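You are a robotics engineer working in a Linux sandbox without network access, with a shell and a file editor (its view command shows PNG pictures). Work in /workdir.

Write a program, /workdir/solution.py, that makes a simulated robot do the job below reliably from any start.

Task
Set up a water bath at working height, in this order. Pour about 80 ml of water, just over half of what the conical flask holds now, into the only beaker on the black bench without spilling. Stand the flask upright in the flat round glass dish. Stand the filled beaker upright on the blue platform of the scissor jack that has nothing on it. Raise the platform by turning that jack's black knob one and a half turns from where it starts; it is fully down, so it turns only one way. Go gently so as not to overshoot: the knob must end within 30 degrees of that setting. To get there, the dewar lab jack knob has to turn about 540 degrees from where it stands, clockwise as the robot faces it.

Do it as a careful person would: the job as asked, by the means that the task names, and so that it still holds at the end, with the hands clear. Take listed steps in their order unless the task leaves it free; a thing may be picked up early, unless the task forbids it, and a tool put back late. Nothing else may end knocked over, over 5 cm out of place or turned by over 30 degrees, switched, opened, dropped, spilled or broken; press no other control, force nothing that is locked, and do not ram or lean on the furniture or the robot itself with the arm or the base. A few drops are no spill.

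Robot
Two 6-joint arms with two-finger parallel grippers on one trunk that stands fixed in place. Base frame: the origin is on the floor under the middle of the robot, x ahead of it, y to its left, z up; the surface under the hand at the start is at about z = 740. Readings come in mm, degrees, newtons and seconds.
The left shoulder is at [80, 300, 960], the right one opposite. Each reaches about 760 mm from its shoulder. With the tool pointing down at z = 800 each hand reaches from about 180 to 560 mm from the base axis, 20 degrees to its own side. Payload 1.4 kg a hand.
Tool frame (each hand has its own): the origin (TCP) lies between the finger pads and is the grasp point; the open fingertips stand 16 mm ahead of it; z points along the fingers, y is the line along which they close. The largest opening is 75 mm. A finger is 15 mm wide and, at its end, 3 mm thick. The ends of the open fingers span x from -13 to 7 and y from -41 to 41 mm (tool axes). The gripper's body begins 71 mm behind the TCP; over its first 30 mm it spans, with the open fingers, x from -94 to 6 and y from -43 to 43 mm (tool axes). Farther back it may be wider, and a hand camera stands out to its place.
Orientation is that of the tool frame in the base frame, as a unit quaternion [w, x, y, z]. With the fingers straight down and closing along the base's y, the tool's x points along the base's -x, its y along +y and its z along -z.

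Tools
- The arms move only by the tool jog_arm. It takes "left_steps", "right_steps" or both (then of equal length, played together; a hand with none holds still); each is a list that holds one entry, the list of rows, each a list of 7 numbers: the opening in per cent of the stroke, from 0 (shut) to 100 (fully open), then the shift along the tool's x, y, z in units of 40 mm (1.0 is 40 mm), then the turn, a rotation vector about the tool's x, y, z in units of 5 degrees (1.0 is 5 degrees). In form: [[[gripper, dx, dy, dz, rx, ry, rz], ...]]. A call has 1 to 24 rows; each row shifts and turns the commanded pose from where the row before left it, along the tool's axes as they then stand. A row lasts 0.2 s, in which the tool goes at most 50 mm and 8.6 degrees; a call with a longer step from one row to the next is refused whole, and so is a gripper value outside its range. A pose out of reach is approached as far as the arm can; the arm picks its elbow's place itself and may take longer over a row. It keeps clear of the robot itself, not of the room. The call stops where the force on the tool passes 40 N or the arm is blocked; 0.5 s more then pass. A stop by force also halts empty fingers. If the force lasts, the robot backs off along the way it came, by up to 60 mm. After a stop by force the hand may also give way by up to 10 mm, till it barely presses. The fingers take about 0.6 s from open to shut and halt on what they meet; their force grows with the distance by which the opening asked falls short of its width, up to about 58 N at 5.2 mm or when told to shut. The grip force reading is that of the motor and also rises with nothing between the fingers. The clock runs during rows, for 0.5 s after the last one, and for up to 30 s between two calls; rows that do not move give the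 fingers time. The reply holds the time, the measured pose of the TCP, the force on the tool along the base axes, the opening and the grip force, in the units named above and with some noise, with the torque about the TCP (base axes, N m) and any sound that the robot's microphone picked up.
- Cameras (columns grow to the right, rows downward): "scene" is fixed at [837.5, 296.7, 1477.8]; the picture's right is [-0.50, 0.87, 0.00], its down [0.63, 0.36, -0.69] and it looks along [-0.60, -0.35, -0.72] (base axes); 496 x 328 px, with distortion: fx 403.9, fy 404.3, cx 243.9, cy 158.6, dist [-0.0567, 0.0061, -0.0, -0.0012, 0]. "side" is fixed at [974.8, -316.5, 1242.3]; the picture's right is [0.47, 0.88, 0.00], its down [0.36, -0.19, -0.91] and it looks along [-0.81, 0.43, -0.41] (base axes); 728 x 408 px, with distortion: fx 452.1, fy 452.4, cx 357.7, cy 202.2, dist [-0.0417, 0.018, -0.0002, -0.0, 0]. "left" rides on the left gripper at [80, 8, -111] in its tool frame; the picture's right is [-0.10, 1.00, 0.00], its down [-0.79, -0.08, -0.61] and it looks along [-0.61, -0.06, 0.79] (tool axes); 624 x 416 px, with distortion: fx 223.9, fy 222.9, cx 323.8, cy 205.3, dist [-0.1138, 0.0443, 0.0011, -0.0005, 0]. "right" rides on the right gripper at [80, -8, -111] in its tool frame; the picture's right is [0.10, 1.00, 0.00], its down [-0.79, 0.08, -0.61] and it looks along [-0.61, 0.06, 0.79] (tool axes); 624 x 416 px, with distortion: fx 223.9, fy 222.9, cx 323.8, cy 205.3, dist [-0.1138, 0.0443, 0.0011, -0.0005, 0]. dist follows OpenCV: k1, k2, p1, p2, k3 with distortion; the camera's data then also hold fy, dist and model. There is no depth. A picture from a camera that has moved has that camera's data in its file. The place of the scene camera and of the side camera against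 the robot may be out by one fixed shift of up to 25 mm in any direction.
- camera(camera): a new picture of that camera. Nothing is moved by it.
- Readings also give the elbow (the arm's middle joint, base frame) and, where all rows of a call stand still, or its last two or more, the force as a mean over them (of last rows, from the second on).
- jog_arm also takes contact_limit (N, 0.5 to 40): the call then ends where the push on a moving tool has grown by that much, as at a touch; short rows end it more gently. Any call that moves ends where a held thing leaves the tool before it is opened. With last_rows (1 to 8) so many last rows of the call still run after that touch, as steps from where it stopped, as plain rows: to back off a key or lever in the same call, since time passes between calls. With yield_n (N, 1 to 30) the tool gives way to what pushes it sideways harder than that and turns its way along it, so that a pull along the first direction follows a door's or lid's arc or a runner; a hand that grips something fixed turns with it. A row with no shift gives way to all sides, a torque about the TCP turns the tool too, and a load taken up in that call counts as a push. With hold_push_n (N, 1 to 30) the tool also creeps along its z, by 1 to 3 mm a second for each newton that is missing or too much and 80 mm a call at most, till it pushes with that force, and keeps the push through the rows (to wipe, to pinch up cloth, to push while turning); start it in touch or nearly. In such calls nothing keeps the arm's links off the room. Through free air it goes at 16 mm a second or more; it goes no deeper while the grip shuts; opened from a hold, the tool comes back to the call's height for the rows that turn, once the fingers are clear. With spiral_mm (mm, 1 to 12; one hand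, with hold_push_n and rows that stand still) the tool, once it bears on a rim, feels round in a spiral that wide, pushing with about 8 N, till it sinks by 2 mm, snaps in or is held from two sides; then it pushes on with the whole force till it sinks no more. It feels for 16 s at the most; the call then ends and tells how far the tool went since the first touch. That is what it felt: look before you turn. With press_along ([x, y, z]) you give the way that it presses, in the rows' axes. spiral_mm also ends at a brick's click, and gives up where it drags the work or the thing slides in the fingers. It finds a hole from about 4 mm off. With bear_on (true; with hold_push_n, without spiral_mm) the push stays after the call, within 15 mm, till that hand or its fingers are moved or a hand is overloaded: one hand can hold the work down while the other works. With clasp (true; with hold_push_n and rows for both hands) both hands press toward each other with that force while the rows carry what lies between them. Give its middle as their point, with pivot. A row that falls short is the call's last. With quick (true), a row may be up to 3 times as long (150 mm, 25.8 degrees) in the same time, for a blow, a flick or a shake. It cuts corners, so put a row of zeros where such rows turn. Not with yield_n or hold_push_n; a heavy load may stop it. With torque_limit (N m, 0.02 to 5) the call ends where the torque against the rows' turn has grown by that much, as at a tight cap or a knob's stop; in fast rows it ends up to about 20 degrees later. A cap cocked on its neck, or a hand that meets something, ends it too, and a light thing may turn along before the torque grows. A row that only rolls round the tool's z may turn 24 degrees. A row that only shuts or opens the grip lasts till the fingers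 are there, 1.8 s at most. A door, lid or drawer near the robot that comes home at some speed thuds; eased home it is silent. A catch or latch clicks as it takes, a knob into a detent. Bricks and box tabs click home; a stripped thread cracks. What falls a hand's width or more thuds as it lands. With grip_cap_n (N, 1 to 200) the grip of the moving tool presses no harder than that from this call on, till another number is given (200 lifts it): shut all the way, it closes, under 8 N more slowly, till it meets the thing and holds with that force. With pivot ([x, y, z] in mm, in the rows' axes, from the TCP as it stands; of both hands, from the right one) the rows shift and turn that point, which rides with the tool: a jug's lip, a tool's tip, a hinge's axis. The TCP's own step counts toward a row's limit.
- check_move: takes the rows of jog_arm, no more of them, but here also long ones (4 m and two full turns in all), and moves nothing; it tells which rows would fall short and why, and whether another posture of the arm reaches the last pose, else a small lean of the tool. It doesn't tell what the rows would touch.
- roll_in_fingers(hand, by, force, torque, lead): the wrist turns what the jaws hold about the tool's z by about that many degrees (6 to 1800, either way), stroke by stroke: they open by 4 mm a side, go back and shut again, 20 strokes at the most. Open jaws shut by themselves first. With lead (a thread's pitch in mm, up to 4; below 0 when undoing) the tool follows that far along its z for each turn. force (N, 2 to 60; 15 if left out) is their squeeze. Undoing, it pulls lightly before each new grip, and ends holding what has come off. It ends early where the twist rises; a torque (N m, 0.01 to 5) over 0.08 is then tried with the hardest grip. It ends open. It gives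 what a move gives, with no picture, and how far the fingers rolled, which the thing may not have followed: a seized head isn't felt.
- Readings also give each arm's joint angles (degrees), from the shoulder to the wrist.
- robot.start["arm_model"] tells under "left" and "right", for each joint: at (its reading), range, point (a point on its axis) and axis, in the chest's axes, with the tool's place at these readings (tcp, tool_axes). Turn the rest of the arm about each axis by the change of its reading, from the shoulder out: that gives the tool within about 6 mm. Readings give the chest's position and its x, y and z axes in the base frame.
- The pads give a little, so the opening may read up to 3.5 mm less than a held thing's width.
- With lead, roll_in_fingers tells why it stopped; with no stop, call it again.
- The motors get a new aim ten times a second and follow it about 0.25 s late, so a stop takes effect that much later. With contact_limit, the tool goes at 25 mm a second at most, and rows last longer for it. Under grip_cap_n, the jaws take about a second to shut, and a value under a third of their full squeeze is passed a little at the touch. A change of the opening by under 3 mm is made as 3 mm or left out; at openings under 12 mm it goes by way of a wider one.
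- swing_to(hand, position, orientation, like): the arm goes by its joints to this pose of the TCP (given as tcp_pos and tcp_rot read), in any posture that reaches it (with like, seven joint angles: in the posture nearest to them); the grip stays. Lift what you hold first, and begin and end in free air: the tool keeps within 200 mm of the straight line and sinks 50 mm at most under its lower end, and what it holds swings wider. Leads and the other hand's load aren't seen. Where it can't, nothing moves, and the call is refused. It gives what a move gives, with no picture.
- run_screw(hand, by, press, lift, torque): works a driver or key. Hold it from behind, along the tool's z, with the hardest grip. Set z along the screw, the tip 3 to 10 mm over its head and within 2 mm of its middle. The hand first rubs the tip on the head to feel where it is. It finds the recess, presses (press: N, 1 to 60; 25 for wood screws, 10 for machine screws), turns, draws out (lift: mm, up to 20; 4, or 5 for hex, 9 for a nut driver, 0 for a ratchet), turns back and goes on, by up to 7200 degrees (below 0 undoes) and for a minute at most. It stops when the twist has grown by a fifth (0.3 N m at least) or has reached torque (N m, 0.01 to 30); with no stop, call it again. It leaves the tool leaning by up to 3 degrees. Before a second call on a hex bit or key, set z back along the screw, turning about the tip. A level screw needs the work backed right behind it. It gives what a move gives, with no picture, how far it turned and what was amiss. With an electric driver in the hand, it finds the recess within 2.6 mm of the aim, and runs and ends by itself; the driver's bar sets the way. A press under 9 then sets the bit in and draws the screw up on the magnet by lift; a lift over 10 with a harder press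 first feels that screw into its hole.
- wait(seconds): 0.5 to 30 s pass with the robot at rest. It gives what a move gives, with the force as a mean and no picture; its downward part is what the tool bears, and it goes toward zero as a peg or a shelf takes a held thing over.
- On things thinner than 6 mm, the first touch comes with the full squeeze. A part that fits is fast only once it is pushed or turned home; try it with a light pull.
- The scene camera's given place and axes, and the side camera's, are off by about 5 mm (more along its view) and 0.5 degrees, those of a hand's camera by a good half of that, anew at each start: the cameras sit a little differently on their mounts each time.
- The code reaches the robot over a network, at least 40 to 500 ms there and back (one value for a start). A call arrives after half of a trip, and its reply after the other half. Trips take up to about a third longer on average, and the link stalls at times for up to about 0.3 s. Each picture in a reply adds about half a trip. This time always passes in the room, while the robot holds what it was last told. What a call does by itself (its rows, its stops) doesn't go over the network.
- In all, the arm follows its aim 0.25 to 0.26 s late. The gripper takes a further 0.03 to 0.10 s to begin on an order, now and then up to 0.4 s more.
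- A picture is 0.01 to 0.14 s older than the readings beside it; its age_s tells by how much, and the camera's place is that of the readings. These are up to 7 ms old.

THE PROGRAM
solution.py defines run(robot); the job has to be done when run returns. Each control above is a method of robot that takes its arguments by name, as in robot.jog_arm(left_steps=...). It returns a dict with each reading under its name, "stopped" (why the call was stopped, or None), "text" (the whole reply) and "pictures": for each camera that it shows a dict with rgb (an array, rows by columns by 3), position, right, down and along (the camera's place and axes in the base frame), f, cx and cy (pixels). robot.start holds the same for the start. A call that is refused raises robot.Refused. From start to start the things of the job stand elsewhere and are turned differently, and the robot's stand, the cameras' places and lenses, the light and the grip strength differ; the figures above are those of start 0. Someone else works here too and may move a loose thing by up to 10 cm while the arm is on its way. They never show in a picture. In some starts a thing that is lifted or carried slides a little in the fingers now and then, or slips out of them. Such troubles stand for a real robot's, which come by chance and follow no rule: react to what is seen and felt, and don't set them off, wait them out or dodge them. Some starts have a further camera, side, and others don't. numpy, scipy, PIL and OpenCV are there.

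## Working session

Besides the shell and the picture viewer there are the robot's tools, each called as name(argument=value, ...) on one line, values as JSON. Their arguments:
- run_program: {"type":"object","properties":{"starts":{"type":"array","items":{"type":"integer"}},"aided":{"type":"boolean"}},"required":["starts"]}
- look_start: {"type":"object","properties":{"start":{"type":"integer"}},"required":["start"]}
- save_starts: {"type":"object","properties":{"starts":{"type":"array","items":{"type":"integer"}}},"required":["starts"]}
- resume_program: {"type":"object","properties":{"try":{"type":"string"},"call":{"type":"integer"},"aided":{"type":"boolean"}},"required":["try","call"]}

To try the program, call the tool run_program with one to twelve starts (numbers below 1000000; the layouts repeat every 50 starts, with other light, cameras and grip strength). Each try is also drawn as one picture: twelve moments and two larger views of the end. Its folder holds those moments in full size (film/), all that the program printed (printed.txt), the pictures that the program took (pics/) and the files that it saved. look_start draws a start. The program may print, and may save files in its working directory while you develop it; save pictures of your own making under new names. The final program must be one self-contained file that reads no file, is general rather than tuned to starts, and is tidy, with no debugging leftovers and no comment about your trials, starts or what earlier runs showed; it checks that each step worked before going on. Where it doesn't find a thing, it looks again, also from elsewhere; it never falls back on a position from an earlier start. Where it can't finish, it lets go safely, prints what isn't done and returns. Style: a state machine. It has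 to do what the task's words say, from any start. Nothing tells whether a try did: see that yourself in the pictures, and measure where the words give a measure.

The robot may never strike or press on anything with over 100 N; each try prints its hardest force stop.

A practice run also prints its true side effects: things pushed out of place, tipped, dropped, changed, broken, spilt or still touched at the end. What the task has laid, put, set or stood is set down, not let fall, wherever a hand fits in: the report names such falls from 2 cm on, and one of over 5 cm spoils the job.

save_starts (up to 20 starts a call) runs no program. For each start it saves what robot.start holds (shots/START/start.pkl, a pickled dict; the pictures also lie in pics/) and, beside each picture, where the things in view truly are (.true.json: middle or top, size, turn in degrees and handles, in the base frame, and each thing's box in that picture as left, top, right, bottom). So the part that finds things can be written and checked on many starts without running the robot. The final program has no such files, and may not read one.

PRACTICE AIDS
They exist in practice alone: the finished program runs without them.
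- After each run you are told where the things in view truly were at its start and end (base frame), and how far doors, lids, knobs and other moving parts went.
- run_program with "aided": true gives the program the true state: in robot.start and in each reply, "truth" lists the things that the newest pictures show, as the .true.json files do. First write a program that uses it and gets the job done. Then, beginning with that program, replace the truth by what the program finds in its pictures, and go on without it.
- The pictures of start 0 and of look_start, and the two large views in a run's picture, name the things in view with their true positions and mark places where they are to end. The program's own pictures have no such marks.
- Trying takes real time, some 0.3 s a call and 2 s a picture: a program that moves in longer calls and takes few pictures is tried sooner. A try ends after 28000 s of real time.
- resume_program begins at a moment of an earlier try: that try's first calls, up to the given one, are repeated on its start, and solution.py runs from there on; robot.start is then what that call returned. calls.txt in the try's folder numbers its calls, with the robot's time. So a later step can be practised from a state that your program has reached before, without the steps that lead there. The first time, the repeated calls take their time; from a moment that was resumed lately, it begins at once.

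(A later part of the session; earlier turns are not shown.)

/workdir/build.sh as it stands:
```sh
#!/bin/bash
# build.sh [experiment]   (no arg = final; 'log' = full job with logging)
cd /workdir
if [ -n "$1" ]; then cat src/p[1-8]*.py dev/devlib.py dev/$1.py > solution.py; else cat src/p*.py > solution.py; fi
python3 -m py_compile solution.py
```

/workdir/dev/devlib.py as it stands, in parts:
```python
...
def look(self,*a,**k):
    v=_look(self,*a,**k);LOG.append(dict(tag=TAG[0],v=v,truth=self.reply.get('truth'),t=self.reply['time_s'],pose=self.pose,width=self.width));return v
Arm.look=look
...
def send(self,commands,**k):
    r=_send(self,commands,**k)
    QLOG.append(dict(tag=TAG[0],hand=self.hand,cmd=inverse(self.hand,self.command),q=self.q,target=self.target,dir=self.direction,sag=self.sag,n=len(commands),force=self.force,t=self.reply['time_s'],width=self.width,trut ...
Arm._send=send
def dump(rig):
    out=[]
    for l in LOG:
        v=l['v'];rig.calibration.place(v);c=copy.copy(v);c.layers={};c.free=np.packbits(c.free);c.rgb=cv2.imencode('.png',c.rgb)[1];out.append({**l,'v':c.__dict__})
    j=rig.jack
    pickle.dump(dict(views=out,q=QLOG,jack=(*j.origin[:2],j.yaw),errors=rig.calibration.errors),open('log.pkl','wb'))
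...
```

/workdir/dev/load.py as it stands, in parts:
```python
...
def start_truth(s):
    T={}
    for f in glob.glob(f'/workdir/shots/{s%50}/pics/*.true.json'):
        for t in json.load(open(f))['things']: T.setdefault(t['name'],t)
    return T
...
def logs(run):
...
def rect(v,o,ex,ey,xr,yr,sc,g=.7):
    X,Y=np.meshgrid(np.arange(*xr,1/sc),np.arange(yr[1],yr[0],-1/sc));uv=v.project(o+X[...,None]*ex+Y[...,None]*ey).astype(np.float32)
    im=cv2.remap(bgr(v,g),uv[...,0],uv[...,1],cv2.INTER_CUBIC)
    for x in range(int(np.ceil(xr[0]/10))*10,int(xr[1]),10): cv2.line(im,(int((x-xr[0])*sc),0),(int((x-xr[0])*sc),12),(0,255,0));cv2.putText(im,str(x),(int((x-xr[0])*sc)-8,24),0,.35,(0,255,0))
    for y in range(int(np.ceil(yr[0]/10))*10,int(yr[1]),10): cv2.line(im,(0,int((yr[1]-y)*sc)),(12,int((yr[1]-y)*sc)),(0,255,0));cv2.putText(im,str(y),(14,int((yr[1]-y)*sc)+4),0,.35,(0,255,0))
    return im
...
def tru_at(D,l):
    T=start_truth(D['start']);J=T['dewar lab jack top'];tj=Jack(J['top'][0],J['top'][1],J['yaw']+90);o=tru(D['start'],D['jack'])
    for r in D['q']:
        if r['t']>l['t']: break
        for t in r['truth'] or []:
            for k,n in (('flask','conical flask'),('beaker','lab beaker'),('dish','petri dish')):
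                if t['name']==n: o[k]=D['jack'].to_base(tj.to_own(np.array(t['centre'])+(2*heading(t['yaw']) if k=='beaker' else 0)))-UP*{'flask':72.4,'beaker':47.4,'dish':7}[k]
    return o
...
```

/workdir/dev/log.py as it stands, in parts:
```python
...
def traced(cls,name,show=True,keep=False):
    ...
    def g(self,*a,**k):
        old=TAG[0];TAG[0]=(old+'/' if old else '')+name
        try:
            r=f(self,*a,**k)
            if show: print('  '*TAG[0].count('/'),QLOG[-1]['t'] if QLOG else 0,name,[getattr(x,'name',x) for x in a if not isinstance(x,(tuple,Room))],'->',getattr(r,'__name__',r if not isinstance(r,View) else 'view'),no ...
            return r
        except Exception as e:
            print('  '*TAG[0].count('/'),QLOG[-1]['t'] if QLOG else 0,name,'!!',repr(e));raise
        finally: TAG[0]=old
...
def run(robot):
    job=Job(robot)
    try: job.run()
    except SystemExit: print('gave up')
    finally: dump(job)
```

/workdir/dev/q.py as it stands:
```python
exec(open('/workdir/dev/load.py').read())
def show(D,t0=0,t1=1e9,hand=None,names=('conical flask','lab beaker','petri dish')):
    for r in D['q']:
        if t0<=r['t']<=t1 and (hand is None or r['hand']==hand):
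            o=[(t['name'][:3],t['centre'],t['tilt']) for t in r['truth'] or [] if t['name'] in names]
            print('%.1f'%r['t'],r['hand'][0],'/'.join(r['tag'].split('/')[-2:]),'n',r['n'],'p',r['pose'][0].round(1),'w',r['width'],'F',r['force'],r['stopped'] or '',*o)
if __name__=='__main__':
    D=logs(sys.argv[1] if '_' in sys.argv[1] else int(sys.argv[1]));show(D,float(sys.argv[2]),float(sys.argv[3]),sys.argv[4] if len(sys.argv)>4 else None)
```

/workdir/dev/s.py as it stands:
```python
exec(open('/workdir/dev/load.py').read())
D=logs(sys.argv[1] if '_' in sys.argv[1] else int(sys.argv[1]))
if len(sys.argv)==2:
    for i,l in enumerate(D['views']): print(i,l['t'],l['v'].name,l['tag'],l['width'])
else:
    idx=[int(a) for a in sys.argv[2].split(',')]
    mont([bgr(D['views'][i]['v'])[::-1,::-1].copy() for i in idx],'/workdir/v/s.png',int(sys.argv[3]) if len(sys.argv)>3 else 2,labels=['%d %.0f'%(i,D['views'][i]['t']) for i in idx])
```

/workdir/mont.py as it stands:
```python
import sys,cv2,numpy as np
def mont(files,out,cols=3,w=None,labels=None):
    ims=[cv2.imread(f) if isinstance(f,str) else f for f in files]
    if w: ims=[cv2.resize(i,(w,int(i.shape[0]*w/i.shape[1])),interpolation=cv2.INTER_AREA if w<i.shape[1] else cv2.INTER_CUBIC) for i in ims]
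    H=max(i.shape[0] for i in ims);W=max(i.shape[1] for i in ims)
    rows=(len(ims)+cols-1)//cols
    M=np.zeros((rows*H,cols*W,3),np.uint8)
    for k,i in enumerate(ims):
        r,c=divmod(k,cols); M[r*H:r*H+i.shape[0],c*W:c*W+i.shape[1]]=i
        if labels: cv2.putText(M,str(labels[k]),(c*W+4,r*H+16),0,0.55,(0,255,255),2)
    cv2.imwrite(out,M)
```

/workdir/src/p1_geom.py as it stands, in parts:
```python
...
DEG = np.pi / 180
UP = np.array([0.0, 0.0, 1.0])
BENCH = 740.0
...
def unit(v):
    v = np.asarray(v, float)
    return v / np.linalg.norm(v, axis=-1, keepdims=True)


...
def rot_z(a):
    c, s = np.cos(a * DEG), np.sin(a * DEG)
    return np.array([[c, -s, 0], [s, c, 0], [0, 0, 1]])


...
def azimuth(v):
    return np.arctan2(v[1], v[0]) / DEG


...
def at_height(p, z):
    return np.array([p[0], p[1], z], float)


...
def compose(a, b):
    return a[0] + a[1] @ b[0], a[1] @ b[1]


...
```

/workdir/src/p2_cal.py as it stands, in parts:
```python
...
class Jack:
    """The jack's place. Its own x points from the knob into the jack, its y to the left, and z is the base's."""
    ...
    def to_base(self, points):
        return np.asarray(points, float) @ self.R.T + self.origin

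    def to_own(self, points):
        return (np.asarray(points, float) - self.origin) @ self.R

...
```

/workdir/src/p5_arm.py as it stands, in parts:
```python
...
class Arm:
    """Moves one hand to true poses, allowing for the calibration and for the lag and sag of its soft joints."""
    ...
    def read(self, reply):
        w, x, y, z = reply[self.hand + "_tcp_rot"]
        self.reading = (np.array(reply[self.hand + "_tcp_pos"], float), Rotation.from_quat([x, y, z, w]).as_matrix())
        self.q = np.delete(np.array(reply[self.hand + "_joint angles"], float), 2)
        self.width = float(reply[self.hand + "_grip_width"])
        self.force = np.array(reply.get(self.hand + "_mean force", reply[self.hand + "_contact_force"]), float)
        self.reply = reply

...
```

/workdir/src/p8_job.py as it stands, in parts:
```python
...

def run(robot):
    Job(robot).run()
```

View /workdir/v/s.png

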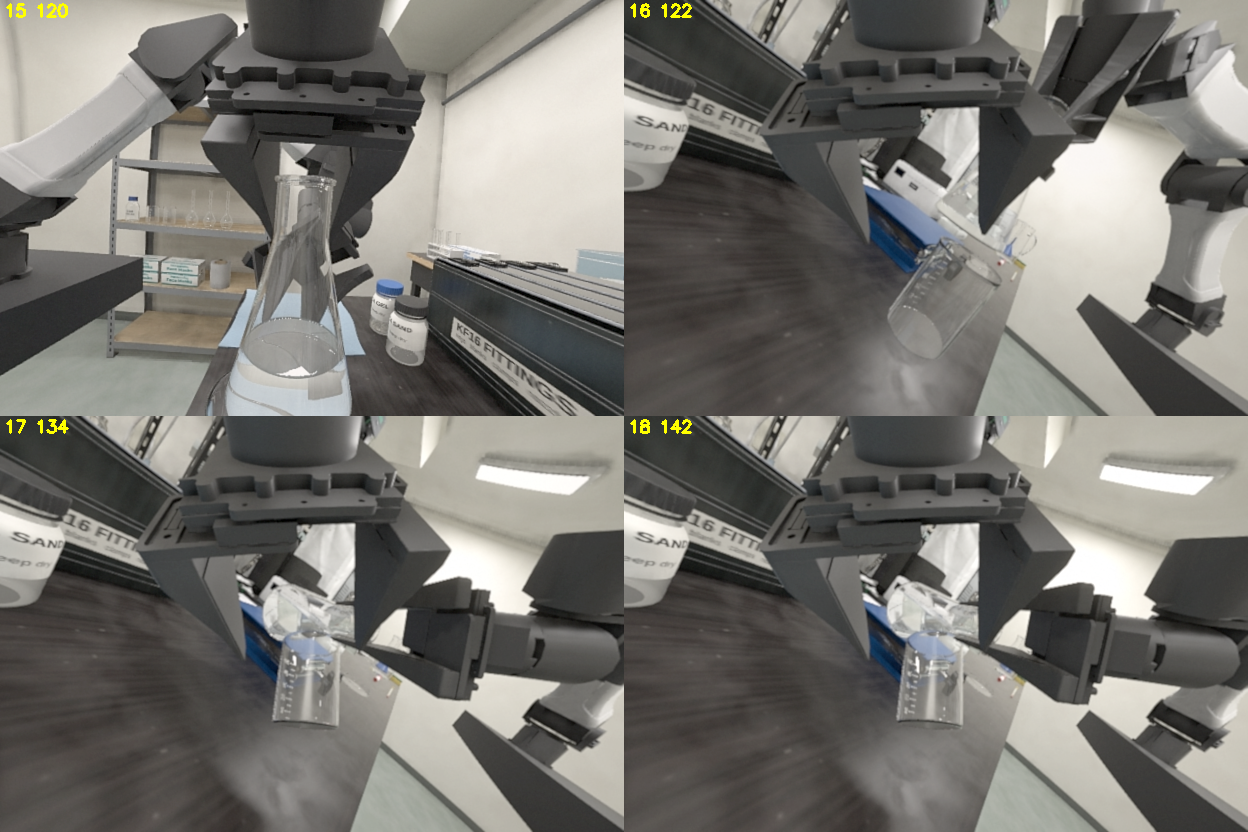

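```bash
cd /workdir; cat > dev/t20.py <<'E'
exec(open('/workdir/dev/load.py').read())
T=start_truth(2)
for n in('conical flask','lab beaker','petri dish'): print(T[n])
prof=np.array([(r,z) for r,z in zip(np.interp(np.arange(0,146.),(0,6,86,106,140,145),(42.5,42.5,21,16.5,16.5,17.5)),np.arange(0,146.))])
base=np.array([(r,0) for r in np.arange(-42,43.)])
P=np.vstack([prof,base])
for t in range(0,100,5):
    c,s=np.cos(t*DEG),np.sin(t*DEG)
    x=(P[:,0]-16)*c+(P[:,1]-145)*s-9; z=-(P[:,0]-16)*s+(P[:,1]-145)*c
    o=[]
    for m in (0,10,20):
        d=np.maximum(abs(x)-35,0); ok=d<=m
        o.append((np.sqrt(m*m-d[ok]**2)-z[ok]).max())
    print(t,np.round(o),np.interp(t,(0, 30, 45, 60, 75), (165, 130, 78, 44, 26)).round())
D=logs(11)
for r in D['q']:
    if r['hand']=='right' and 93<r['t']<285: print(r['t'],r['tag'][-14:],'q-target',r['q']-r['target'],'q-cmd+lag',r['q']-r['cmd']+Arm.LAG*r['dir'])
E
python3 dev/t20.py
```

```text
{'name': 'conical flask', 'centre': [608.0, -241.0, 812.0], 'size': [84.0, 84.0, 145.0], 'yaw': 26.0, 'tilt': 0, 'foot_top_z': [740.0, 885.0], 'box': [220, 226, 255, 293]}
{'name': 'lab beaker', 'centre': [411.0, 176.0, 787.0], 'size': [75.0, 71.0, 95.0], 'yaw': 62.0, 'tilt': 0, 'foot_top_z': [740.0, 835.0], 'box': [402, 277, 438, 334]}
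{'name': 'petri dish', 'centre': [446.0, -226.0, 747.0], 'size': [88.0, 88.0, 14.0], 'yaw': -30.0, 'tilt': 0, 'foot_top_z': [740.0, 754.0], 'box': [279, 257, 313, 276]}
0 [145. 155. 165.] 165.0
5 [147. 157. 167.] 159.0
10 [147. 157. 167.] 153.0
15 [147. 157. 167.] 148.0
20 [145. 155. 165.] 142.0
25 [ 87. 142. 159.] 136.0
30 [ 57.  95. 134.] 130.0
35 [42. 70. 99.] 113.0
40 [32. 55. 78.] 95.0
45 [27. 45. 64.] 78.0
50 [22. 37. 54.] 67.0
55 [19. 31. 46.] 55.0
60 [15. 27. 40.] 44.0
65 [12. 24. 35.] 38.0
70 [10. 21. 31.] 32.0
75 [ 7. 18. 28.] 26.0
80 [ 5. 15. 25.] 26.0
85 [ 3. 13. 23.] 26.0
90 [ 2. 12. 22.] 26.0
95 [ 1. 11. 21.] 26.0
93.2 pour/take q-target [-0.11 -0.27  0.18 -0.25 -0.29  0.24] q-cmd+lag [-0.07 -0.06  0.22 -0.15  0.01  0.25]
94.5 pour/take q-target [ 0.19 -0.07 -0.22  0.45  0.21 -0.36] q-cmd+lag [ 0.09 -0.02 -0.11  0.31  0.2  -0.05]
95.8 pour/take q-target [-0.11 -0.07  0.28 -0.35 -0.29  0.24] q-cmd+lag [ 0.01 -0.1   0.19 -0.14 -0.03  0.17]
97.5 pour/take q-target [-0.21 -0.07  0.58 -0.75 -0.39  0.14] q-cmd+lag [-0.09 -0.1   0.49 -0.54 -0.13  0.07]
98.8 pour/take q-target [-0.21 -0.07  0.58 -0.75 -0.39  0.14] q-cmd+lag [-0.09 -0.1   0.49 -0.54 -0.13  0.07]
101.3 pour/take q-target [ 0.1  -0.11  0.03 -0.34  0.02 -0.07] q-cmd+lag [ 0.1   0.85  0.72  2.11  0.04 -0.12]
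103.6 pour/take q-target [ 0.11  0.73  0.13 -0.58 -0.18  0.05] q-cmd+lag [ 0.11  1.69  0.84  1.87 -0.17  0.01]
104.9 ake/check_grip q-target [ 0.11  0.73  0.13 -0.58 -0.18  0.05] q-cmd+lag [ 0.11  1.69  0.84  1.87 -0.17  0.01]
118.5 pour/carry q-target [-0.1   0.48 -0.89  0.37  0.03  0.25] q-cmd+lag [-0.1   1.52 -0.18  2.44  0.63  0.26]
119.8 our/check_grip q-target [-0.1   0.48 -0.89  0.37  0.03  0.25] q-cmd+lag [-0.1   1.52 -0.18  2.44  0.63  0.26]
130.4 pour q-target [-0.26 -0.15 -0.34  0.08 -0.08  0.35] q-cmd+lag [-0.26  0.87  0.33  2.52 -1.35  1.64]
131.7 pour q-target [ 0.14 -0.05 -0.14 -0.62  0.72 -0.15] q-cmd+lag [-0.09  0.85  0.12  1.96 -0.65  1.43]
133.0 pour q-target [-0.16 -0.05  0.06 -1.02  0.42 -0.15] q-cmd+lag [-0.24  0.85  0.32  0.91 -0.24  1.2 ]
137.2 pour q-target [-0.21 -0.27  0.03 -0.45 -0.24 -0.52] q-cmd+lag [-0.29  0.62  0.28  1.46 -0.88  0.85]
145.0 pour q-target [-0.15 -0.54  0.04  0.18  0.14  0.08] q-cmd+lag [-0.23  0.34  0.29  2.09 -0.49  1.46]
152.6 pour q-target [-0.28 -0.4  -0.29  0.5  -0.34  0.23] q-cmd+lag [-0.36  0.49 -0.06  2.39 -0.95  1.63]
160.4 pour q-target [-0.19 -0.23  0.01 -0.19 -0.27 -0.05] q-cmd+lag [-0.27  0.65  0.24  1.69 -0.85  1.36]
168.3 pour q-target [-0.09 -0.29  0.23  0.2  -0.17 -0.26] q-cmd+lag [-0.17  0.59  0.46  2.07 -0.71  1.16]
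176.1 pour q-target [-0.07 -0.3   0.18  0.57 -0.11  0.29] q-cmd+lag [-0.15  0.58  0.4   2.42 -0.62  1.72]
183.8 pour q-target [-0.14 -0.24  0.15  0.71 -0.51  0.41] q-cmd+lag [-0.22  0.63  0.36  2.56 -0.97  1.84]
191.7 pour q-target [ 0.01  0.17  0.35  1.13 -0.65  0.4 ] q-cmd+lag [-0.07  0.91  0.48  2.66 -0.92  1.66]
199.3 pour q-target [-0.02  0.05  0.58  1.03 -1.04  0.35] q-cmd+lag [-0.1   0.74  0.68  2.45 -1.22  1.56]
207.1 pour q-target [-0.04 -0.12  0.45  1.2  -0.87  0.38] q-cmd+lag [-0.12  0.62  0.57  2.72 -1.03  1.66]
214.7 pour q-target [ 0.06  0.16  0.36  0.34 -0.33 -0.22] q-cmd+lag [-0.02  1.02  0.55  2.14 -0.53  1.23]
229.9 pour q-target [ 0.16  0.35  0.46  0.58 -0.16  0.08] q-cmd+lag [0.08 0.73 0.39 1.07 0.75 0.14]
250.4 nd_flask/carry q-target [-0.11  0.34  0.9   0.07 -0.52 -0.08] q-cmd+lag [-0.19  0.51  0.73 -0.16  0.09 -0.02]
251.7 ask/check_grip q-target [-0.11  0.34  1.    0.07 -0.52 -0.08] q-cmd+lag [-0.19  0.51  0.83 -0.16  0.09 -0.02]
256.3 nd_flask/carry q-target [-0.08  0.36  0.83 -0.1  -0.66 -0.02] q-cmd+lag [-0.17  0.57  0.67 -0.31 -0.04  0.02]
257.6 stand_flask q-target [-0.08  0.26 -0.07  0.4  -0.36 -0.02] q-cmd+lag [-0.29  0.82  0.7   0.09 -0.37  0.02]
258.8 stand_flask q-target [ 0.22  0.06 -0.47  0.3   0.54  0.28] q-cmd+lag [0.01 0.86 0.36 0.28 0.17 0.22]
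260.1 stand_flask q-target [-0.08 -0.14  0.53 -0.6  -0.46 -0.32] q-cmd+lag [-0.04  0.66  0.98 -0.4  -0.22 -0.08]
261.4 stand_flask q-target [ 0.12 -0.04 -0.07  0.2   0.04  0.18] q-cmd+lag [ 0.01  0.67  0.81 -0.05 -0.21  0.02]
262.7 stand_flask q-target [-0.08 -0.04 -0.17  0.1  -0.06 -0.22] q-cmd+lag [-0.11  0.59  0.71 -0.04 -0.39 -0.2 ]
265.2 stand_flask q-target [-0.21 -0.02 -0.43  0.64  0.02 -0.25] q-cmd+lag [-0.24  0.61  0.44  0.5  -0.3  -0.23]
273.6 stand_flask q-target [-0.24 -0.38 -1.31  0.39  0.32 -0.45] q-cmd+lag [-0.26  0.25 -0.37  1.14 -0.   -0.44]
275.5 d_flask/let_go q-target [-0.14 -0.28 -0.71 -0.81  0.22 -0.35] q-cmd+lag [-0.14 -0.28 -0.71 -0.81  0.22 -0.35]
278.0 d_flask/let_go q-target [-0.24 -0.38 -0.71 -0.81  0.32 -0.45] q-cmd+lag [-0.24 -0.38 -0.71 -0.81  0.32 -0.45]
281.5 d_flask/let_go q-target [-0.13  0.14  0.13 -0.37  0.01 -0.08] q-cmd+lag [-0.13  0.14  0.13 -0.37  0.01 -0.08]
284.0 stand_flask q-target [ 0.1  0.2  0.1  0.2 -0.2  0. ] q-cmd+lag [ 0.1  0.2  0.1  0.2 -0.2  0. ]
```

```bash
cd /workdir; python3 - <<'E'
import re
s=open('src/p8_job.py').read()
s=s.replace("(0, 30, 45, 60, 75), (165, 130, 78, 44, 26))","(0, 25, 30, 40, 50, 60, 70, 78), (175, 172, 155, 95, 62, 45, 34, 26))")
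open('src/p8_job.py','w').write(s)
s=open('dev/log.py').read()
s=s.replace("[getattr(x,'name',x) for x in a if not isinstance(x,(tuple,Room))]","[getattr(x,'name',x) for x in a if not isinstance(x,(tuple,Room,list,np.ndarray))]")
s=s.replace("def run(robot):","""_lead=Arm.lead
def lead(self,poses):
    if TAG[0].endswith('stand_flask'):
        for k in range(0,len(poses),2): _lead(self,poses[k:k+2])
    else: _lead(self,poses)
Arm.lead=lead
def run(robot):""")
s=s.replace("finally: dump(job)","finally: dump(job);print('.\\n'*0,end='')")
open('dev/log.py','w').write(s)
s=open('dev/devlib.py').read()
s=s.replace("pose=self.pose,stopped=r))","pose=self.pose,stopped=r,grasp=self.grasp if self.thing else None,mass=self.mass,aim=self.aim,gf=self.reply.get(self.hand+'_gripper_force')))")
s=s.replace("pose=self.pose,width=self.width));return v","pose=self.pose,width=self.width,grasp=self.grasp if self.thing else None,thing=self.thing and self.thing.name));return v")
open('dev/devlib.py','w').write(s)
E
./build.sh log
```

```text
(no output)
```

run_program(starts=[2], aided=true)

```text
start 2: the program ran to its end; ended at 373 s after 206 calls; force stops 0; side effects: none; picture: runs/012_start2/film.png
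truly, at the start (base frame, mm): conical flask middle [608.0, -241.0, 812.0], turned 26.0 degrees; lab beaker middle [411.0, 176.0, 787.0], turned 62.0 degrees; petri dish middle [446.0, -226.0, 747.0], turned -30.0 degrees; dewar lab jack top top [580.0, 0.0, 796.0], turned -90.0 degrees; dewar lab jack knob middle [483.0, 0.0, 768.0], turned to -0.0 degrees (shut 0.0, open 5040.0); wiping cloth middle [457.0, 478.0, 741.0], its own corners [[334.0, 604.0, 741.0], [330.0, 365.0, 741.0], [571.0, 358.0, 741.0], [576.0, 597.0, 741.0]], 100% lying open; lid middle [640.0, 360.0, 829.0], turned -90.0 degrees; silica sand jar middle [640.0, 360.0, 786.0], turned -90.0 degrees; soapy water tray middle [628.0, -400.0, 761.0], turned -90.0 degrees; lid middle [640.0, 440.0, 829.0], turned -90.0 degrees; lab thermometer middle [360.0, -550.0, 745.0], turned -90.0 degrees; silica gel jar middle [640.0, 440.0, 786.0], turned -90.0 degrees; marker pen middle [430.0, -600.0, 749.0], turned -90.0 degrees; dewar lab jack thrust collar middle [490.0, 0.0, 768.0], slid to -0.0 (shut -2.0, open 70.0); front organiser lid middle [747.0, 277.0, 896.0], turned to -0.0 degrees (shut 0.0, open 100.0); dewar lab jack lower inner arm middle [536.0, 0.0, 764.0], turned to -0.0 degrees (shut -2.0, open 62.0)
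truly, at the end (base frame, mm): conical flask middle [464.0, -223.0, 824.0], turned 29.0 degrees; lab beaker middle [580.0, -3.0, 843.0], turned 82.0 degrees; petri dish middle [465.0, -222.0, 747.0], turned -35.0 degrees; dewar lab jack top top [580.0, 0.0, 796.0], turned -90.0 degrees; dewar lab jack knob middle [483.0, 0.0, 768.0], turned to -0.0 degrees (shut 0.0, open 5040.0); dewar lab jack platform middle [580.0, 0.0, 793.0], slid to -0.0 (shut 0.0, open 126.0); dewar lab jack lower inner arm middle [536.0, 0.0, 764.0], turned to -0.0 degrees (shut -2.0, open 62.0); dewar lab jack thrust collar middle [490.0, 0.0, 768.0], slid to -0.0 (shut -2.0, open 70.0); dewar lab jack upper outer arm middle [612.0, 0.0, 779.0], turned to -0.0 degrees (shut -2.0, open 62.0); dewar lab jack middle [580.0, 0.0, 748.0], turned -90.0 degrees; dewar lab jack lower outer arm middle [624.0, 0.0, 764.0], turned to -0.0 degrees (shut -2.0, open 62.0); front organiser lid middle [747.0, 277.0, 896.0], turned to -0.0 degrees (shut 0.0, open 100.0); lid middle [640.0, 360.0, 829.0], turned -90.0 degrees; flange clamp middle [848.0, 192.0, 836.0], turned -90.0 degrees; silica sand jar middle [640.0, 360.0, 786.0], turned -90.0 degrees; second organiser lid middle [804.0, 277.0, 896.0], turned to -0.0 degrees (shut 0.0, open 100.0)
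truly, parts that move: dewar lab jack knob turns from 0 (shut) to 5040 (open) degrees: -0 at the start, -0 to -0 on the way, -0 at the end; dewar lab jack thrust collar slides from -2 (shut) to 70 (open) mm: -0 at the start, -0 to -0 on the way, -0 at the end; front organiser lid turns from 0 (shut) to 100 (open) degrees: -0 at the start, -0 to -0 on the way, -0 at the end; dewar lab jack lower inner arm turns from -2 (shut) to 62 (open) degrees: -0 at the start, -0 to -0 on the way, -0 at the end; dewar lab jack upper inner arm turns from -2 (shut) to 62 (open) degrees: -0 at the start, -0 to -0 on the way, -0 at the end; dewar lab jack platform slides from 0 (shut) to 126 (open) mm: -0 at the start, -0 to -0 on the way, -0 at the end; dewar lab jack upper outer arm turns from -2 (shut) to 62 (open) degrees: -0 at the start, -0 to -0 on the way, -0 at the end; dewar lab jack lower outer arm turns from -2 (shut) to 62 (open) degrees: -0 at the start, -0 to -0 on the way, -0 at the end
   69.6 survey [] -> None {'flask': [600.4, -254.3, 740.0], 'beaker': [413.6, 168.4, 740.0], 'dish': [440.2, -235.8, 740.0]}
 69.6 prepare [] -> next_step 
     75.8 spot ['beaker', 'left'] -> [413.86 167.67 740.  ] 
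   75.8 locate ['beaker', 'left'] -> [413.86 167.67 740.  ] 
 75.8 arrange [] -> pour 
     81.9 spot ['flask', 'right'] -> [ 604.44 -255.25  740.  ] 
     104.3 check_grip ['right'] -> view 
   104.3 take ['right', 'flask'] -> None 
   118.1 carry ['right'] -> None 
   119.4 check_grip ['right'] -> view 
   121.3 spot ['beaker', 'left'] -> [414.36 168.17 740.  ] 
   139.4 read_level [] -> None ml 0.0 tilt 71.1
   147.3 read_level [] -> None ml 0.0 tilt 73.5
   155.1 read_level [] -> None ml 0.0 tilt 75.2
   162.7 read_level [] -> None ml 0.0 tilt 77.3
   170.4 read_level [] -> None ml 0.0 tilt 79.4
   178.2 read_level [] -> None ml 7.0 tilt 81.4
   185.8 read_level [] -> None ml 27.9 tilt 83.4
   193.6 read_level [] -> None ml 10.5 tilt 85.3
   201.2 read_level [] -> None ml 73.2 tilt 87.7
   213.7 read_level [] -> None ml 64.4 tilt 87.8
   226.3 read_level [] -> None ml 74.9 tilt 89.2
   238.7 read_level [] -> None ml 80.1 tilt 89.3
   254.3 read_level [] -> None ml 80.1 tilt 0.0
 254.3 pour [] -> next_step 
   269.9 carry ['right'] -> None 
   271.2 check_grip ['right'] -> view 
   271.2 spot ['dish', 'right'] -> [ 441.69 -239.5   740.  ] 
   275.7 carry ['right'] -> None 
   316.3 let_go ['right'] -> None 
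 318.9 stand_flask [] -> next_step 
     322.9 spot ['beaker', 'left'] -> [415.36 165.92 740.  ] 
   322.9 locate ['beaker', 'left'] -> [415.36 165.92 740.  ] 
     329.2 spot ['beaker', 'left'] -> [414.61 170.17 740.  ] 
     350.9 check_grip ['left'] -> view 
   350.9 take ['left', 'beaker'] -> None 
     358.4 carry ['left'] -> None 
     359.7 check_grip ['left'] -> view 
     371.6 let_go ['left'] -> None 
   371.6 stand ['left'] -> None 
 371.6 stand_beaker [] -> next_step 
   371.6 plan_strokes [] -> ('right', -1, 0, -50) 
 373.3 turn_knob !! Trouble('the right arm has no free way')
Trouble: the right arm has no free way
gave up
```

```bash
cd /workdir; cat > dev/t21.py <<'E'
exec(open('/workdir/dev/load.py').read())
D=logs(sys.argv[1] if '_' in sys.argv[1] else int(sys.argv[1]))
T=start_truth(D['start']);J=T['dewar lab jack top'];tj=Jack(J['top'][0],J['top'][1],J['yaw']+90)
cv=lambda c:D['jack'].to_base(tj.to_own(np.array(c,float)))
d0=None
for r in D['q']:
    if r['tag'].startswith('stand_flask') and r['tag'].split('/')[-1] in('stand_flask','let_go','seat') and r['grasp'] is not None:
        tr={t['name']:t for t in r['truth']};f=tr['conical flask'];d=cv(tr['petri dish']['centre'])
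        p,R=compose(r['pose'],r['grasp']);pa,Ra=compose(r['aim'],r['grasp'])
        if d0 is None: d0=at_height(d,BENCH);A=rot_z(azimuth(Ra[:,0]))
        L=lambda x:(x-d0)@A
        tl=lambda R:np.array([np.arctan2((A.T@R)[0,2],R[2,2]),np.arctan2((A.T@R)[1,2],R[2,2])])/DEG
        print('%.0f'%r['t'],'aim edge',L(pa+42*Ra[:,0]).round(1),'%.1f'%tl(Ra)[0],'| edge',L(p+42*R[:,0]).round(1),tl(R).round(1),'| tru-est',(L(cv(f['centre']))-L(p+72.5*R[:,2])).round(1),f['tilt'],'dish',L(d).round(1)[:2],tr['petri dish']['tilt'],'F',(r['force']@A).round(1))
E
python3 dev/t21.py 12;  python3 dev/s.py 12 | awk '{printf "%s:%s:%s ",$1,$2,$4}'; python3 dev/s.py 12 24,25,26,27,30,36 2
```

```text
277 aim edge [26.2 -1.5 31.8] 26.0 | edge [29.2 -2.3 36.7] [25.7  0.1] | tru-est [-1.  -1.3 -2.3] 25 dish [0. 0.] 0 F [ 0.8 -0.8 -3.6]
278 aim edge [26.2 -1.5 31.8] 26.0 | edge [26.1 -0.2 29.9] [25.9 -0.3] | tru-est [-0.7  0.  -1.5] 26 dish [0. 0.] 0 F [ 3.1  0.2 -2.2]
280 aim edge [26.2 -1.5 31.8] 26.0 | edge [25.5 -3.1 32.1] [26.1  0.2] | tru-est [-0.7  0.1 -1.7] 26 dish [0. 0.] 0 F [-1.4 -0.6 -4.3]
281 aim edge [26.2 -1.5 31.8] 26.0 | edge [28.1 -1.5 31.4] [25.8  0.1] | tru-est [-0.8 -0.4 -0.9] 25 dish [0. 0.] 0 F [-4.7  0.6 -2.1]
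282 aim edge [26.2 -1.5 31.8] 26.0 | edge [23.4 -0.4 31.7] [26.5 -0.1] | tru-est [-1.1 -0.7 -1.3] 26 dish [0. 0.] 0 F [-2.2 -1.1 -4.5]
283 aim edge [26.2 -1.5 28. ] 26.0 | edge [25.9 -0.2 29.2] [26.  -0.1] | tru-est [-0.9 -1.3 -0.8] 26 dish [0. 0.] 0 F [-0.3 -0.1  0.4]
285 aim edge [26.2 -1.5 19.3] 26.0 | edge [24.  -0.5 19.6] [26.2 -0.1] | tru-est [-1.3 -0.7 -0.2] 26 dish [0. 0.] 0 F [2.4 0.1 0.7]
286 aim edge [26.2 -1.5 10.5] 26.0 | edge [24.5 -0.6 11.1] [26.2 -0.1] | tru-est [-0.8 -0.7 -0.7] 26 dish [0. 0.] 0 F [-0.6 -0.4  0.2]
287 aim edge [26.2 -1.5  6.8] 26.0 | edge [24.  -0.2  7.2] [26.2 -0.1] | tru-est [-0.4 -1.1 -0.8] 26 dish [0. 0.] 0 F [0.9 0.3 0.5]
289 aim edge [28.1 -1.5  6.7] 26.0 | edge [23.  -0.7  6.4] [26.6 -0. ] | tru-est [-0.8 -0.7 -1. ] 26 dish [0. 0.] 0 F [-6.6 -0.9 -2.1]
290 aim edge [32.3 -1.5  6.6] 26.0 | edge [29.5 -0.1  6.5] [26.4 -0. ] | tru-est [-0.9 -1.3 -1.1] 26 dish [0. 0.] 0 F [-3.7 -0.5 -3. ]
291 aim edge [37.2 -1.5  6.5] 26.0 | edge [35.7 -0.3  6.4] [26.3  0. ] | tru-est [-0.7 -0.3 -1. ] 26 dish [0. 0.] 0 F [-4.6 -0.6 -2.4]
292 aim edge [42.1 -1.5  6.4] 26.0 | edge [38.2 -0.2  6.2] [26.5  0. ] | tru-est [-0.7 -0.9 -0.8] 26 dish [ 1.  -0.2] 0 F [-9.4 -0.5 -1.9]
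294 aim edge [47.  -1.5  6.3] 26.0 | edge [42.6 -0.2  5.7] [26.7  0. ] | tru-est [-1.2 -0.7 -0.3] 26 dish [5.1 0. ] 0 F [-8.7 -0.1 -4.5]
295 aim edge [49.6 -1.5  5.8] 24.6 | edge [45.8 -0.2  4.4] [25.2 -0.1] | tru-est [-1.   0.1 -1.9] 25 dish [11.2 -0.1] 0 F [ 5.1 -0.3 -2.2]
296 aim edge [50.4 -1.5  5.3] 22.1 | edge [46.8  0.   3.4] [22.9 -0.1] | tru-est [-1.9 -0.6 -1.6] 23 dish [11.2 -0.1] 0 F [ 5.4 -0.5 -1.6]
298 aim edge [51.2 -1.5  4.9] 19.5 | edge [47.7 -0.7  3.5] [20.4  0. ] | tru-est [-1.2 -0.6 -1.1] 20 dish [11.2 -0.1] 0 F [ 5.4 -0.4 -1.5]
299 aim edge [52.  -1.5  4.8] 17.0 | edge [48.4 -0.4  4.1] [17.7 -0.1] | tru-est [-2.1  0.1 -1.9] 17 dish [11.2 -0.1] 0 F [ 8.5 -0.  -1.9]
300 aim edge [52.9 -1.5  4.5] 14.4 | edge [49.2 -0.6  4.5] [15.1  0.1] | tru-est [-2.2 -0.4 -1.4] 15 dish [11.2 -0.1] 0 F [ 4.5 -0.3 -1.2]
302 aim edge [53.9 -1.5  4.1] 11.8 | edge [50.4 -1.3  5.7] [12.1 -0. ] | tru-est [-2.2  1.  -1.4] 12 dish [12.2 -0.3] 0 F [ 3.4  0.7 -0.5]
303 aim edge [54.8 -1.5  3.9] 9.2 | edge [52.5 -0.3  5.9] [9.6 0. ] | tru-est [-1.7  0.1 -1.4] 9 dish [14.3  0.3] 0 F [ 2.5 -0.9  0.9]
304 aim edge [55.6 -1.5  3.6] 6.7 | edge [54.4 -0.9  7.7] [ 6.8 -0. ] | tru-est [-2.1  0.2 -0.7] 7 dish [15.3  0.1] 0 F [ 3.9  1.3 -0.4]
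305 aim edge [56.3 -1.5  3.2] 4.2 | edge [59.2 -0.4  9.7] [ 3.9 -0.1] | tru-est [-2.9 -0.3 -0.8] 4 dish [17.3 -0.2] 0 F [2.5 0.7 0.6]
307 aim edge [56.9 -1.5  3. ] 1.8 | edge [62.6 -1.7 11.7] [ 0.6 -0. ] | tru-est [-3.1  1.  -0.6] 1 dish [18.2 -0.4] 0 F [2.  1.8 2.4]
308 aim edge [57.2 -1.5  3. ] 0.3 | edge [64.5 -1.3 12.8] [-1. -0.] | tru-est [-3.   0.7 -0.5] 1 dish [19.2 -0.6] 0 F [2.9 0.  3.1]
309 aim edge [57.3 -1.5  3. ] -0.0 | edge [65.4 -1.  13.4] [-1.7 -0. ] | tru-est [-3.1  0.3 -0.6] 2 dish [19.2 -0.6] 0 F [-2.1  0.4  1.9]
311 aim edge [57.3 -1.5  3. ] -0.0 | edge [64.9 -1.6 12.6] [-1.6 -0. ] | tru-est [-2.6  1.   0.2] 2 dish [19.4  0.4] 0 F [-1.9  0.4  3.4]
0:11.2:prepare/find_jack 1:16.6:prepare/find_jack 2:23.8:prepare/find_jack 3:33.1:prepare/find_jack 4:38.7:prepare/find_jack 5:45.7:prepare/find_jack 6:50.6:prepare/survey 7:55.1:prepare/survey 8:61.9:prepare/survey 9:66.4:prepare/survey 10:75.8:arrange/locate 11:81.9:pour/take 12:90.1:pour/take 13:98.2:pour/take 14:104.3:pour/take/check_grip 15:119.4:pour/check_grip 16:121.3:pour 17:131.6:pour 18:139.4:pour/read_level 19:147.3:pour/read_level 20:155.1:pour/read_level 21:162.7:pour/read_level 22:170.4:pour/read_level 23:178.2:pour/read_level 24:185.8:pour/read_level 25:193.6:pour/read_level 26:201.2:pour/read_level 27:209.8:pour/read_level 28:211.8:pour/read_level 29:213.7:pour/read_level 30:222.4:pour/read_level 31:224.4:pour/read_level 32:226.3:pour/read_level 33:234.8:pour/read_level 34:236.7:pour/read_level 35:238.7:pour/read_level 36:250.4:pour/read_level 37:252.3:pour/read_level 38:254.3:pour/read_level 39:271.2:stand_flask/check_grip 40:322.9:stand_beaker/locate 41:329.2:stand_beaker/take 42:337.2:stand_beaker/take 43:344.8:stand_beaker/take 44:350.9:stand_beaker/take/check_grip 45:359.7:stand_beaker/stand/check_grip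 
```

View /workdir/v/s.png

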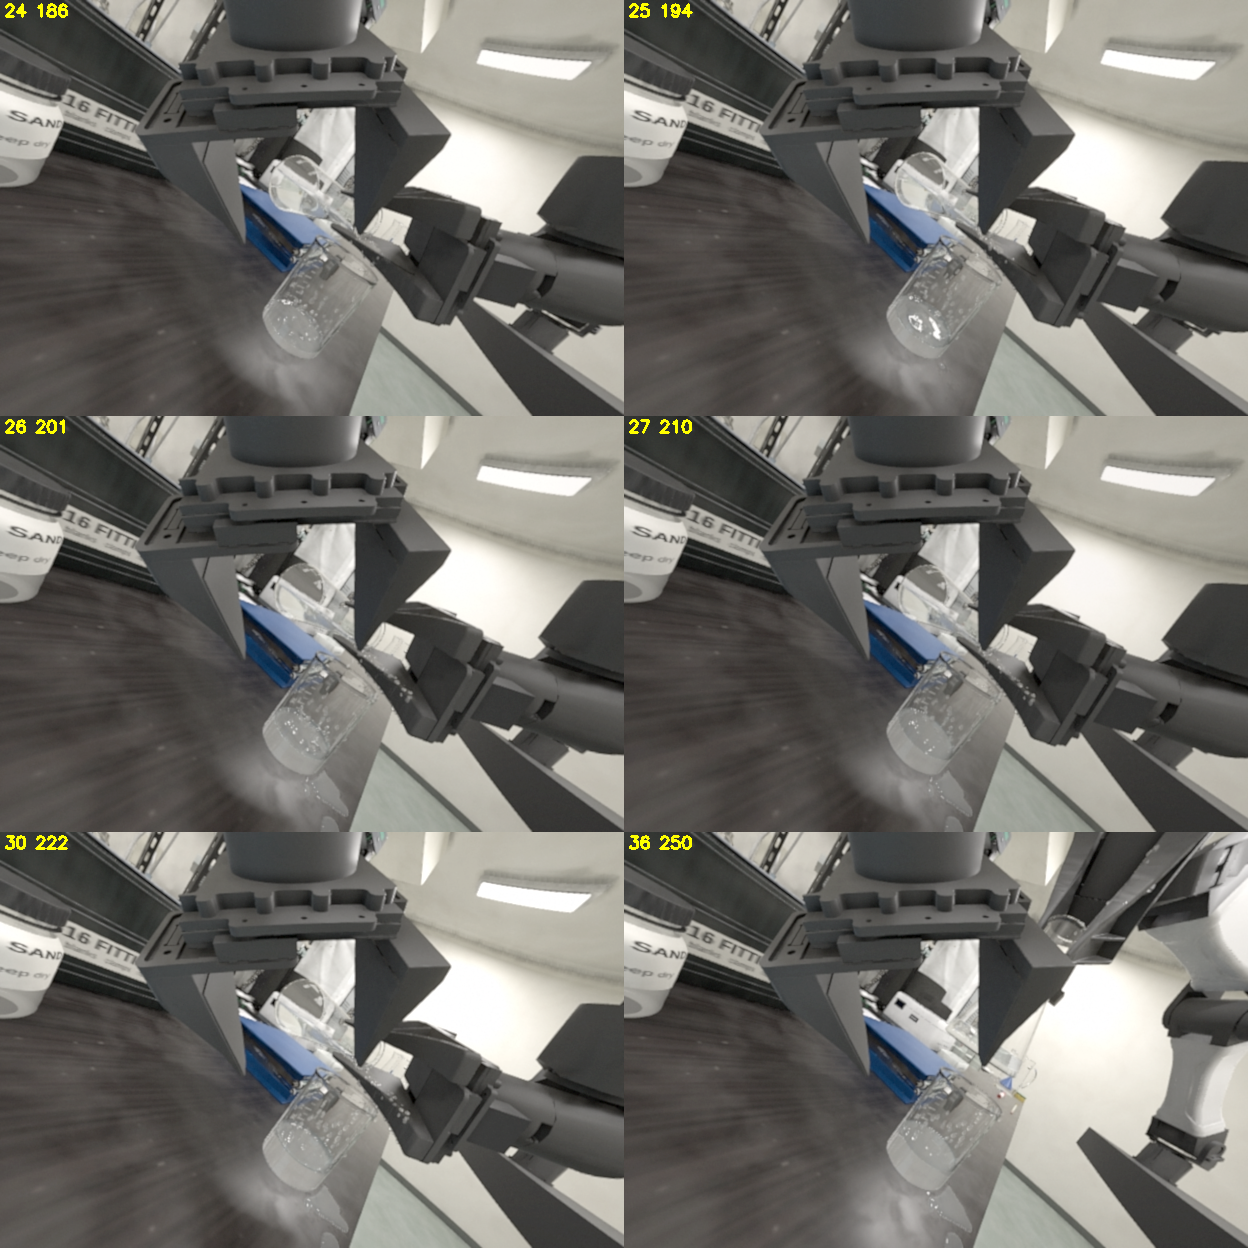

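```bash
cd /workdir; cat > dev/z.py <<'E'
exec(open('/workdir/dev/load.py').read())
D=logs(sys.argv[1] if '_' in sys.argv[1] else int(sys.argv[1]))
idx=[int(a) for a in sys.argv[2].split(',')]
ims=[]
for i in idx:
    l=D['views'][i];v=l['v'];b=tru_at(D,l)['beaker']
    f=unit(at_height(b-v.p,0));ex=np.cross(f,UP);n=unit(b+60*UP-v.p);ey=np.cross(ex,n)
    ims.append(rect(v,b,ex,ey,(-80,100),(-50,160),2.2))
mont(ims,'/workdir/v/z.png',int(sys.argv[3]),labels=['%d %.0f'%(i,D['views'][i]['t']) for i in idx])
E
python3 dev/z.py 12 22,23,24,25,26,37 3; python3 dev/q.py 12 130 240 right | cut -c1-150 | awk 'NR%2'
```

```text
130.3 r pour n 32 p [446.6 151.6 875.1] w 34.7 F [-0.5 -0.9 -0.3]  ('con', [484.0, 138.0, 857.0], 70) ('lab', [411.0, 176.0, 787.0], 0) ('pet', [446.0
142.6 r pour n 8 p [445.7 151.5 873.5] w 34.7 F [ 0.1 -0.1 -0.1]  ('con', [482.0, 138.0, 858.0], 74) ('lab', [411.0, 176.0, 787.0], 0) ('pet', [446.0,
158.1 r pour n 7 p [445.9 152.2 871.5] w 34.5 F [ 0.1 -0.5 -1.5]  ('con', [483.0, 138.0, 859.0], 77) ('lab', [411.0, 176.0, 787.0], 0) ('pet', [446.0,
173.5 r pour n 8 p [445.1 151.9 873.2] w 34.5 F [ 0.2 -0.3 -1.1]  ('con', [483.0, 138.0, 865.0], 81) ('lab', [411.0, 176.0, 787.0], 0) ('pet', [446.0,
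189.0 r pour n 8 p [443.8 152.8 873.8] w 34.5 F [0.6 0.1 0. ]  ('con', [482.0, 139.0, 869.0], 85) ('lab', [411.0, 176.0, 787.0], 0) ('pet', [446.0, -2
203.6 r pour n 4 p [443.  152.7 875.6] w 34.5 F [ 0.   0.  -0.1]  ('con', [482.0, 139.0, 873.0], 88) ('lab', [411.0, 176.0, 787.0], 0) ('pet', [446.0,
228.6 r pour n 4 p [442.5 152.9 874.8] w 34.5 F [ 0.  -0.6  0.1]  ('con', [481.0, 139.0, 873.0], 89) ('lab', [411.0, 176.0, 787.0], 0) ('pet', [446.0,
```

View /workdir/v/z.png

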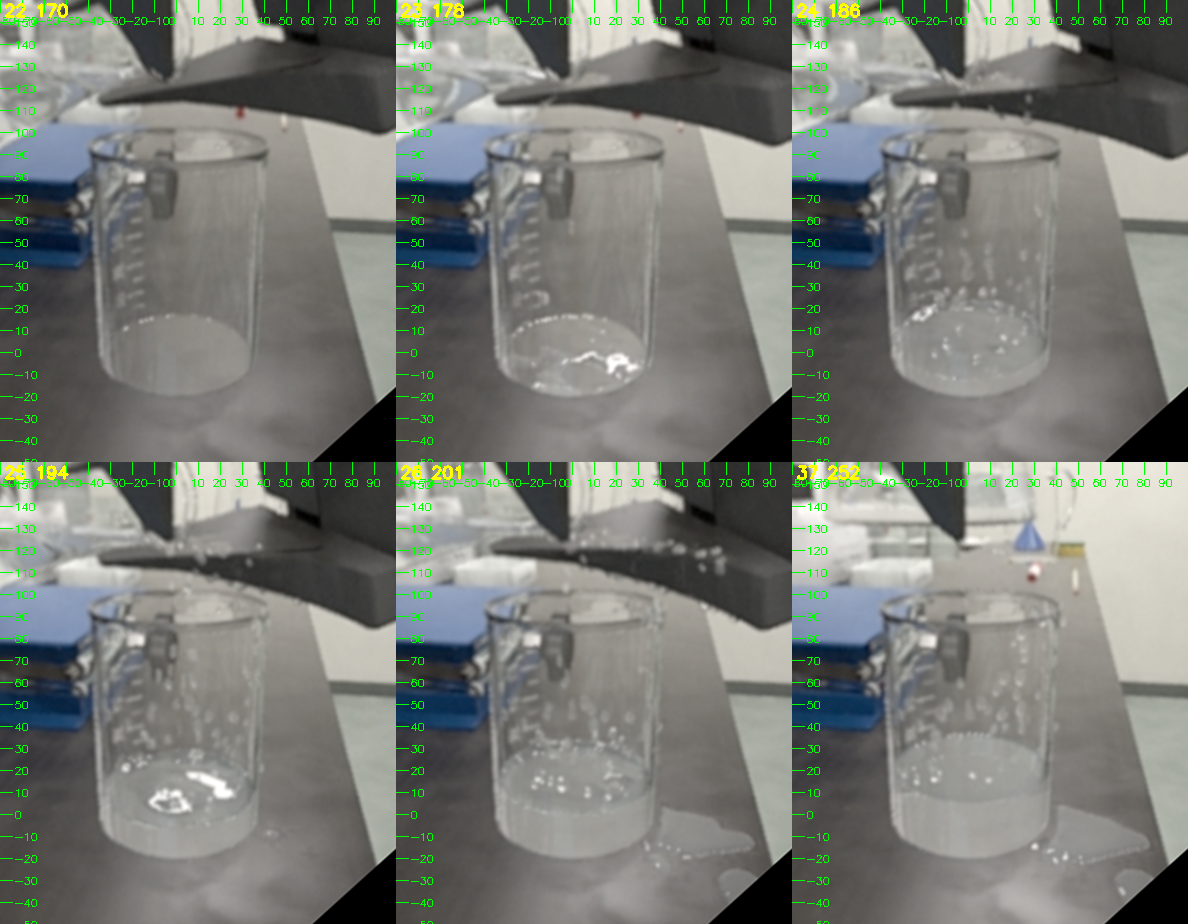

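```bash
cd /workdir; cat > dev/t22.py <<'E'
exec(open('/workdir/dev/load.py').read())
D=logs(12)
ims=[]
l=D['views'][16];v=l['v'];p,R=l['pose']
ims.append(rect(v,p+R[:,1]*-37.5,R[:,2],-R[:,0],(-80,30),(-20,100),4))
for i,s in((18,1),(22,1)):
    l=D['views'][i];v=l['v'];r=[r for r in D['q'] if r['hand']=='right' and r['t']<l['t']][-1];p,R=r['pose']
    s=np.sign(R[2,1])
    ims.append(rect(v,p+R[:,1]*17*s,R[:,2],-R[:,0],(-80,30),(-20,100),4))
mont(ims,'/workdir/v/z.png',3)
E
python3 dev/t22.py; cat dev/e3.py | head -40
```

```text
def run(robot):
    try:
        d=Dev(robot);d.calibrate('right');d.park('right');d.calibrate('left');d.retruth();j=d.cal.jack;h='right';a=d.arms[h];l=d.arms['left']
        F,B,Dh=d.T['flask'],d.T['beaker'],d.T['dish'];az=azimuth(F-arm_root(h))
        d.view('left',B+25*UP,-50,28,230,'b0',above=25,gap=10)
        R=tool_axes(az,20);g=(F+120*UP,R)
        d.go(h,(g[0]-60*heading(az),R));a.settle();keep(a.look(),'pre');a.move(g,step=12);a.settle();keep(a.look(),'at');d.tell('at')
        a.grip(0,rows=2);d.tell('grip');keep(a.look(),'grip')
        G=compose(invert(a.pose),(F,np.eye(3)))
        a.move((g[0]+40*UP,R),step=8);d.tell('lift');keep(a.look(),'lift');print(a.settle(),a.sag);d.tell('lift2')
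        def pose(psi,spin,tilt):
            Rf=turn(tilt*heading(psi+90))@rot_z(psi-90+spin-az);lip=Rf@(145*UP)+turn(tilt*heading(psi+90))@(16*heading(psi))
            P=B+(95+np.interp(tilt,[0,30,45,60,75],[165,130,75,40,24]))*UP-12*heading(psi)
            return compose((P-lip,Rf),invert(G))
        best=None;room=d.room(h,skip=('flask',))
        for psi in range(60,181,10):
            for spin in (30,):
                qs=[inverse(h,pose(psi,spin,t)) for t in (0,30,45,60,75,85,95)];m=min(joint_margin(q) for q in qs)
                if m>0:
                    c=min(room.clearance(h,q,32) for q in qs);print(psi,spin,round(m),round(c))
                    if best is None or min(m,c*3)>best[0]: best=(min(m,c*3),psi,spin)
        _,psi,spin=best;p0=pose(psi,spin,0)
        a.move((at_height(g[0],p0[0][2]),R),step=15);a.move(p0,step=20,angle=3);d.tell('over');keep(l.look(),'p0')
        a.follow([pose(psi,spin,t) for t in np.arange(3,70.1,3)]);a.settle();d.tell('70');keep(l.look(),'p70');keep(a.look(),'r70')
        for t in (74,76,78,80,82,84,85,86,87,88):
            a.move(pose(psi,spin,t),angle=.5);a.rest(12);d.tell(t);keep(l.look(),'p%d'%t,tilt=np.arccos((a.pose[1]@G[1])[2,2])/DEG)
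        keep(a.look(),'r88')
        a.follow([pose(psi,spin,t) for t in np.arange(87,-1,-3)]);keep(l.look(),'end');d.tell('back')
        a.move((at_height(g[0],p0[0][2]),R),step=20,angle=3);a.move((g[0]+12*UP,R),step=15);a.settle();keep(a.look(),'rend')
        for k in range(5):
            a.move((a.aim[0]-5*UP,R),step=2.5);a.rest(3);d.tell('down')
        a.sag=np.zeros(6);a.grip(75);a.move((g[0]-60*heading(az),R),step=12);d.tell('done')
    finally: dump()
```

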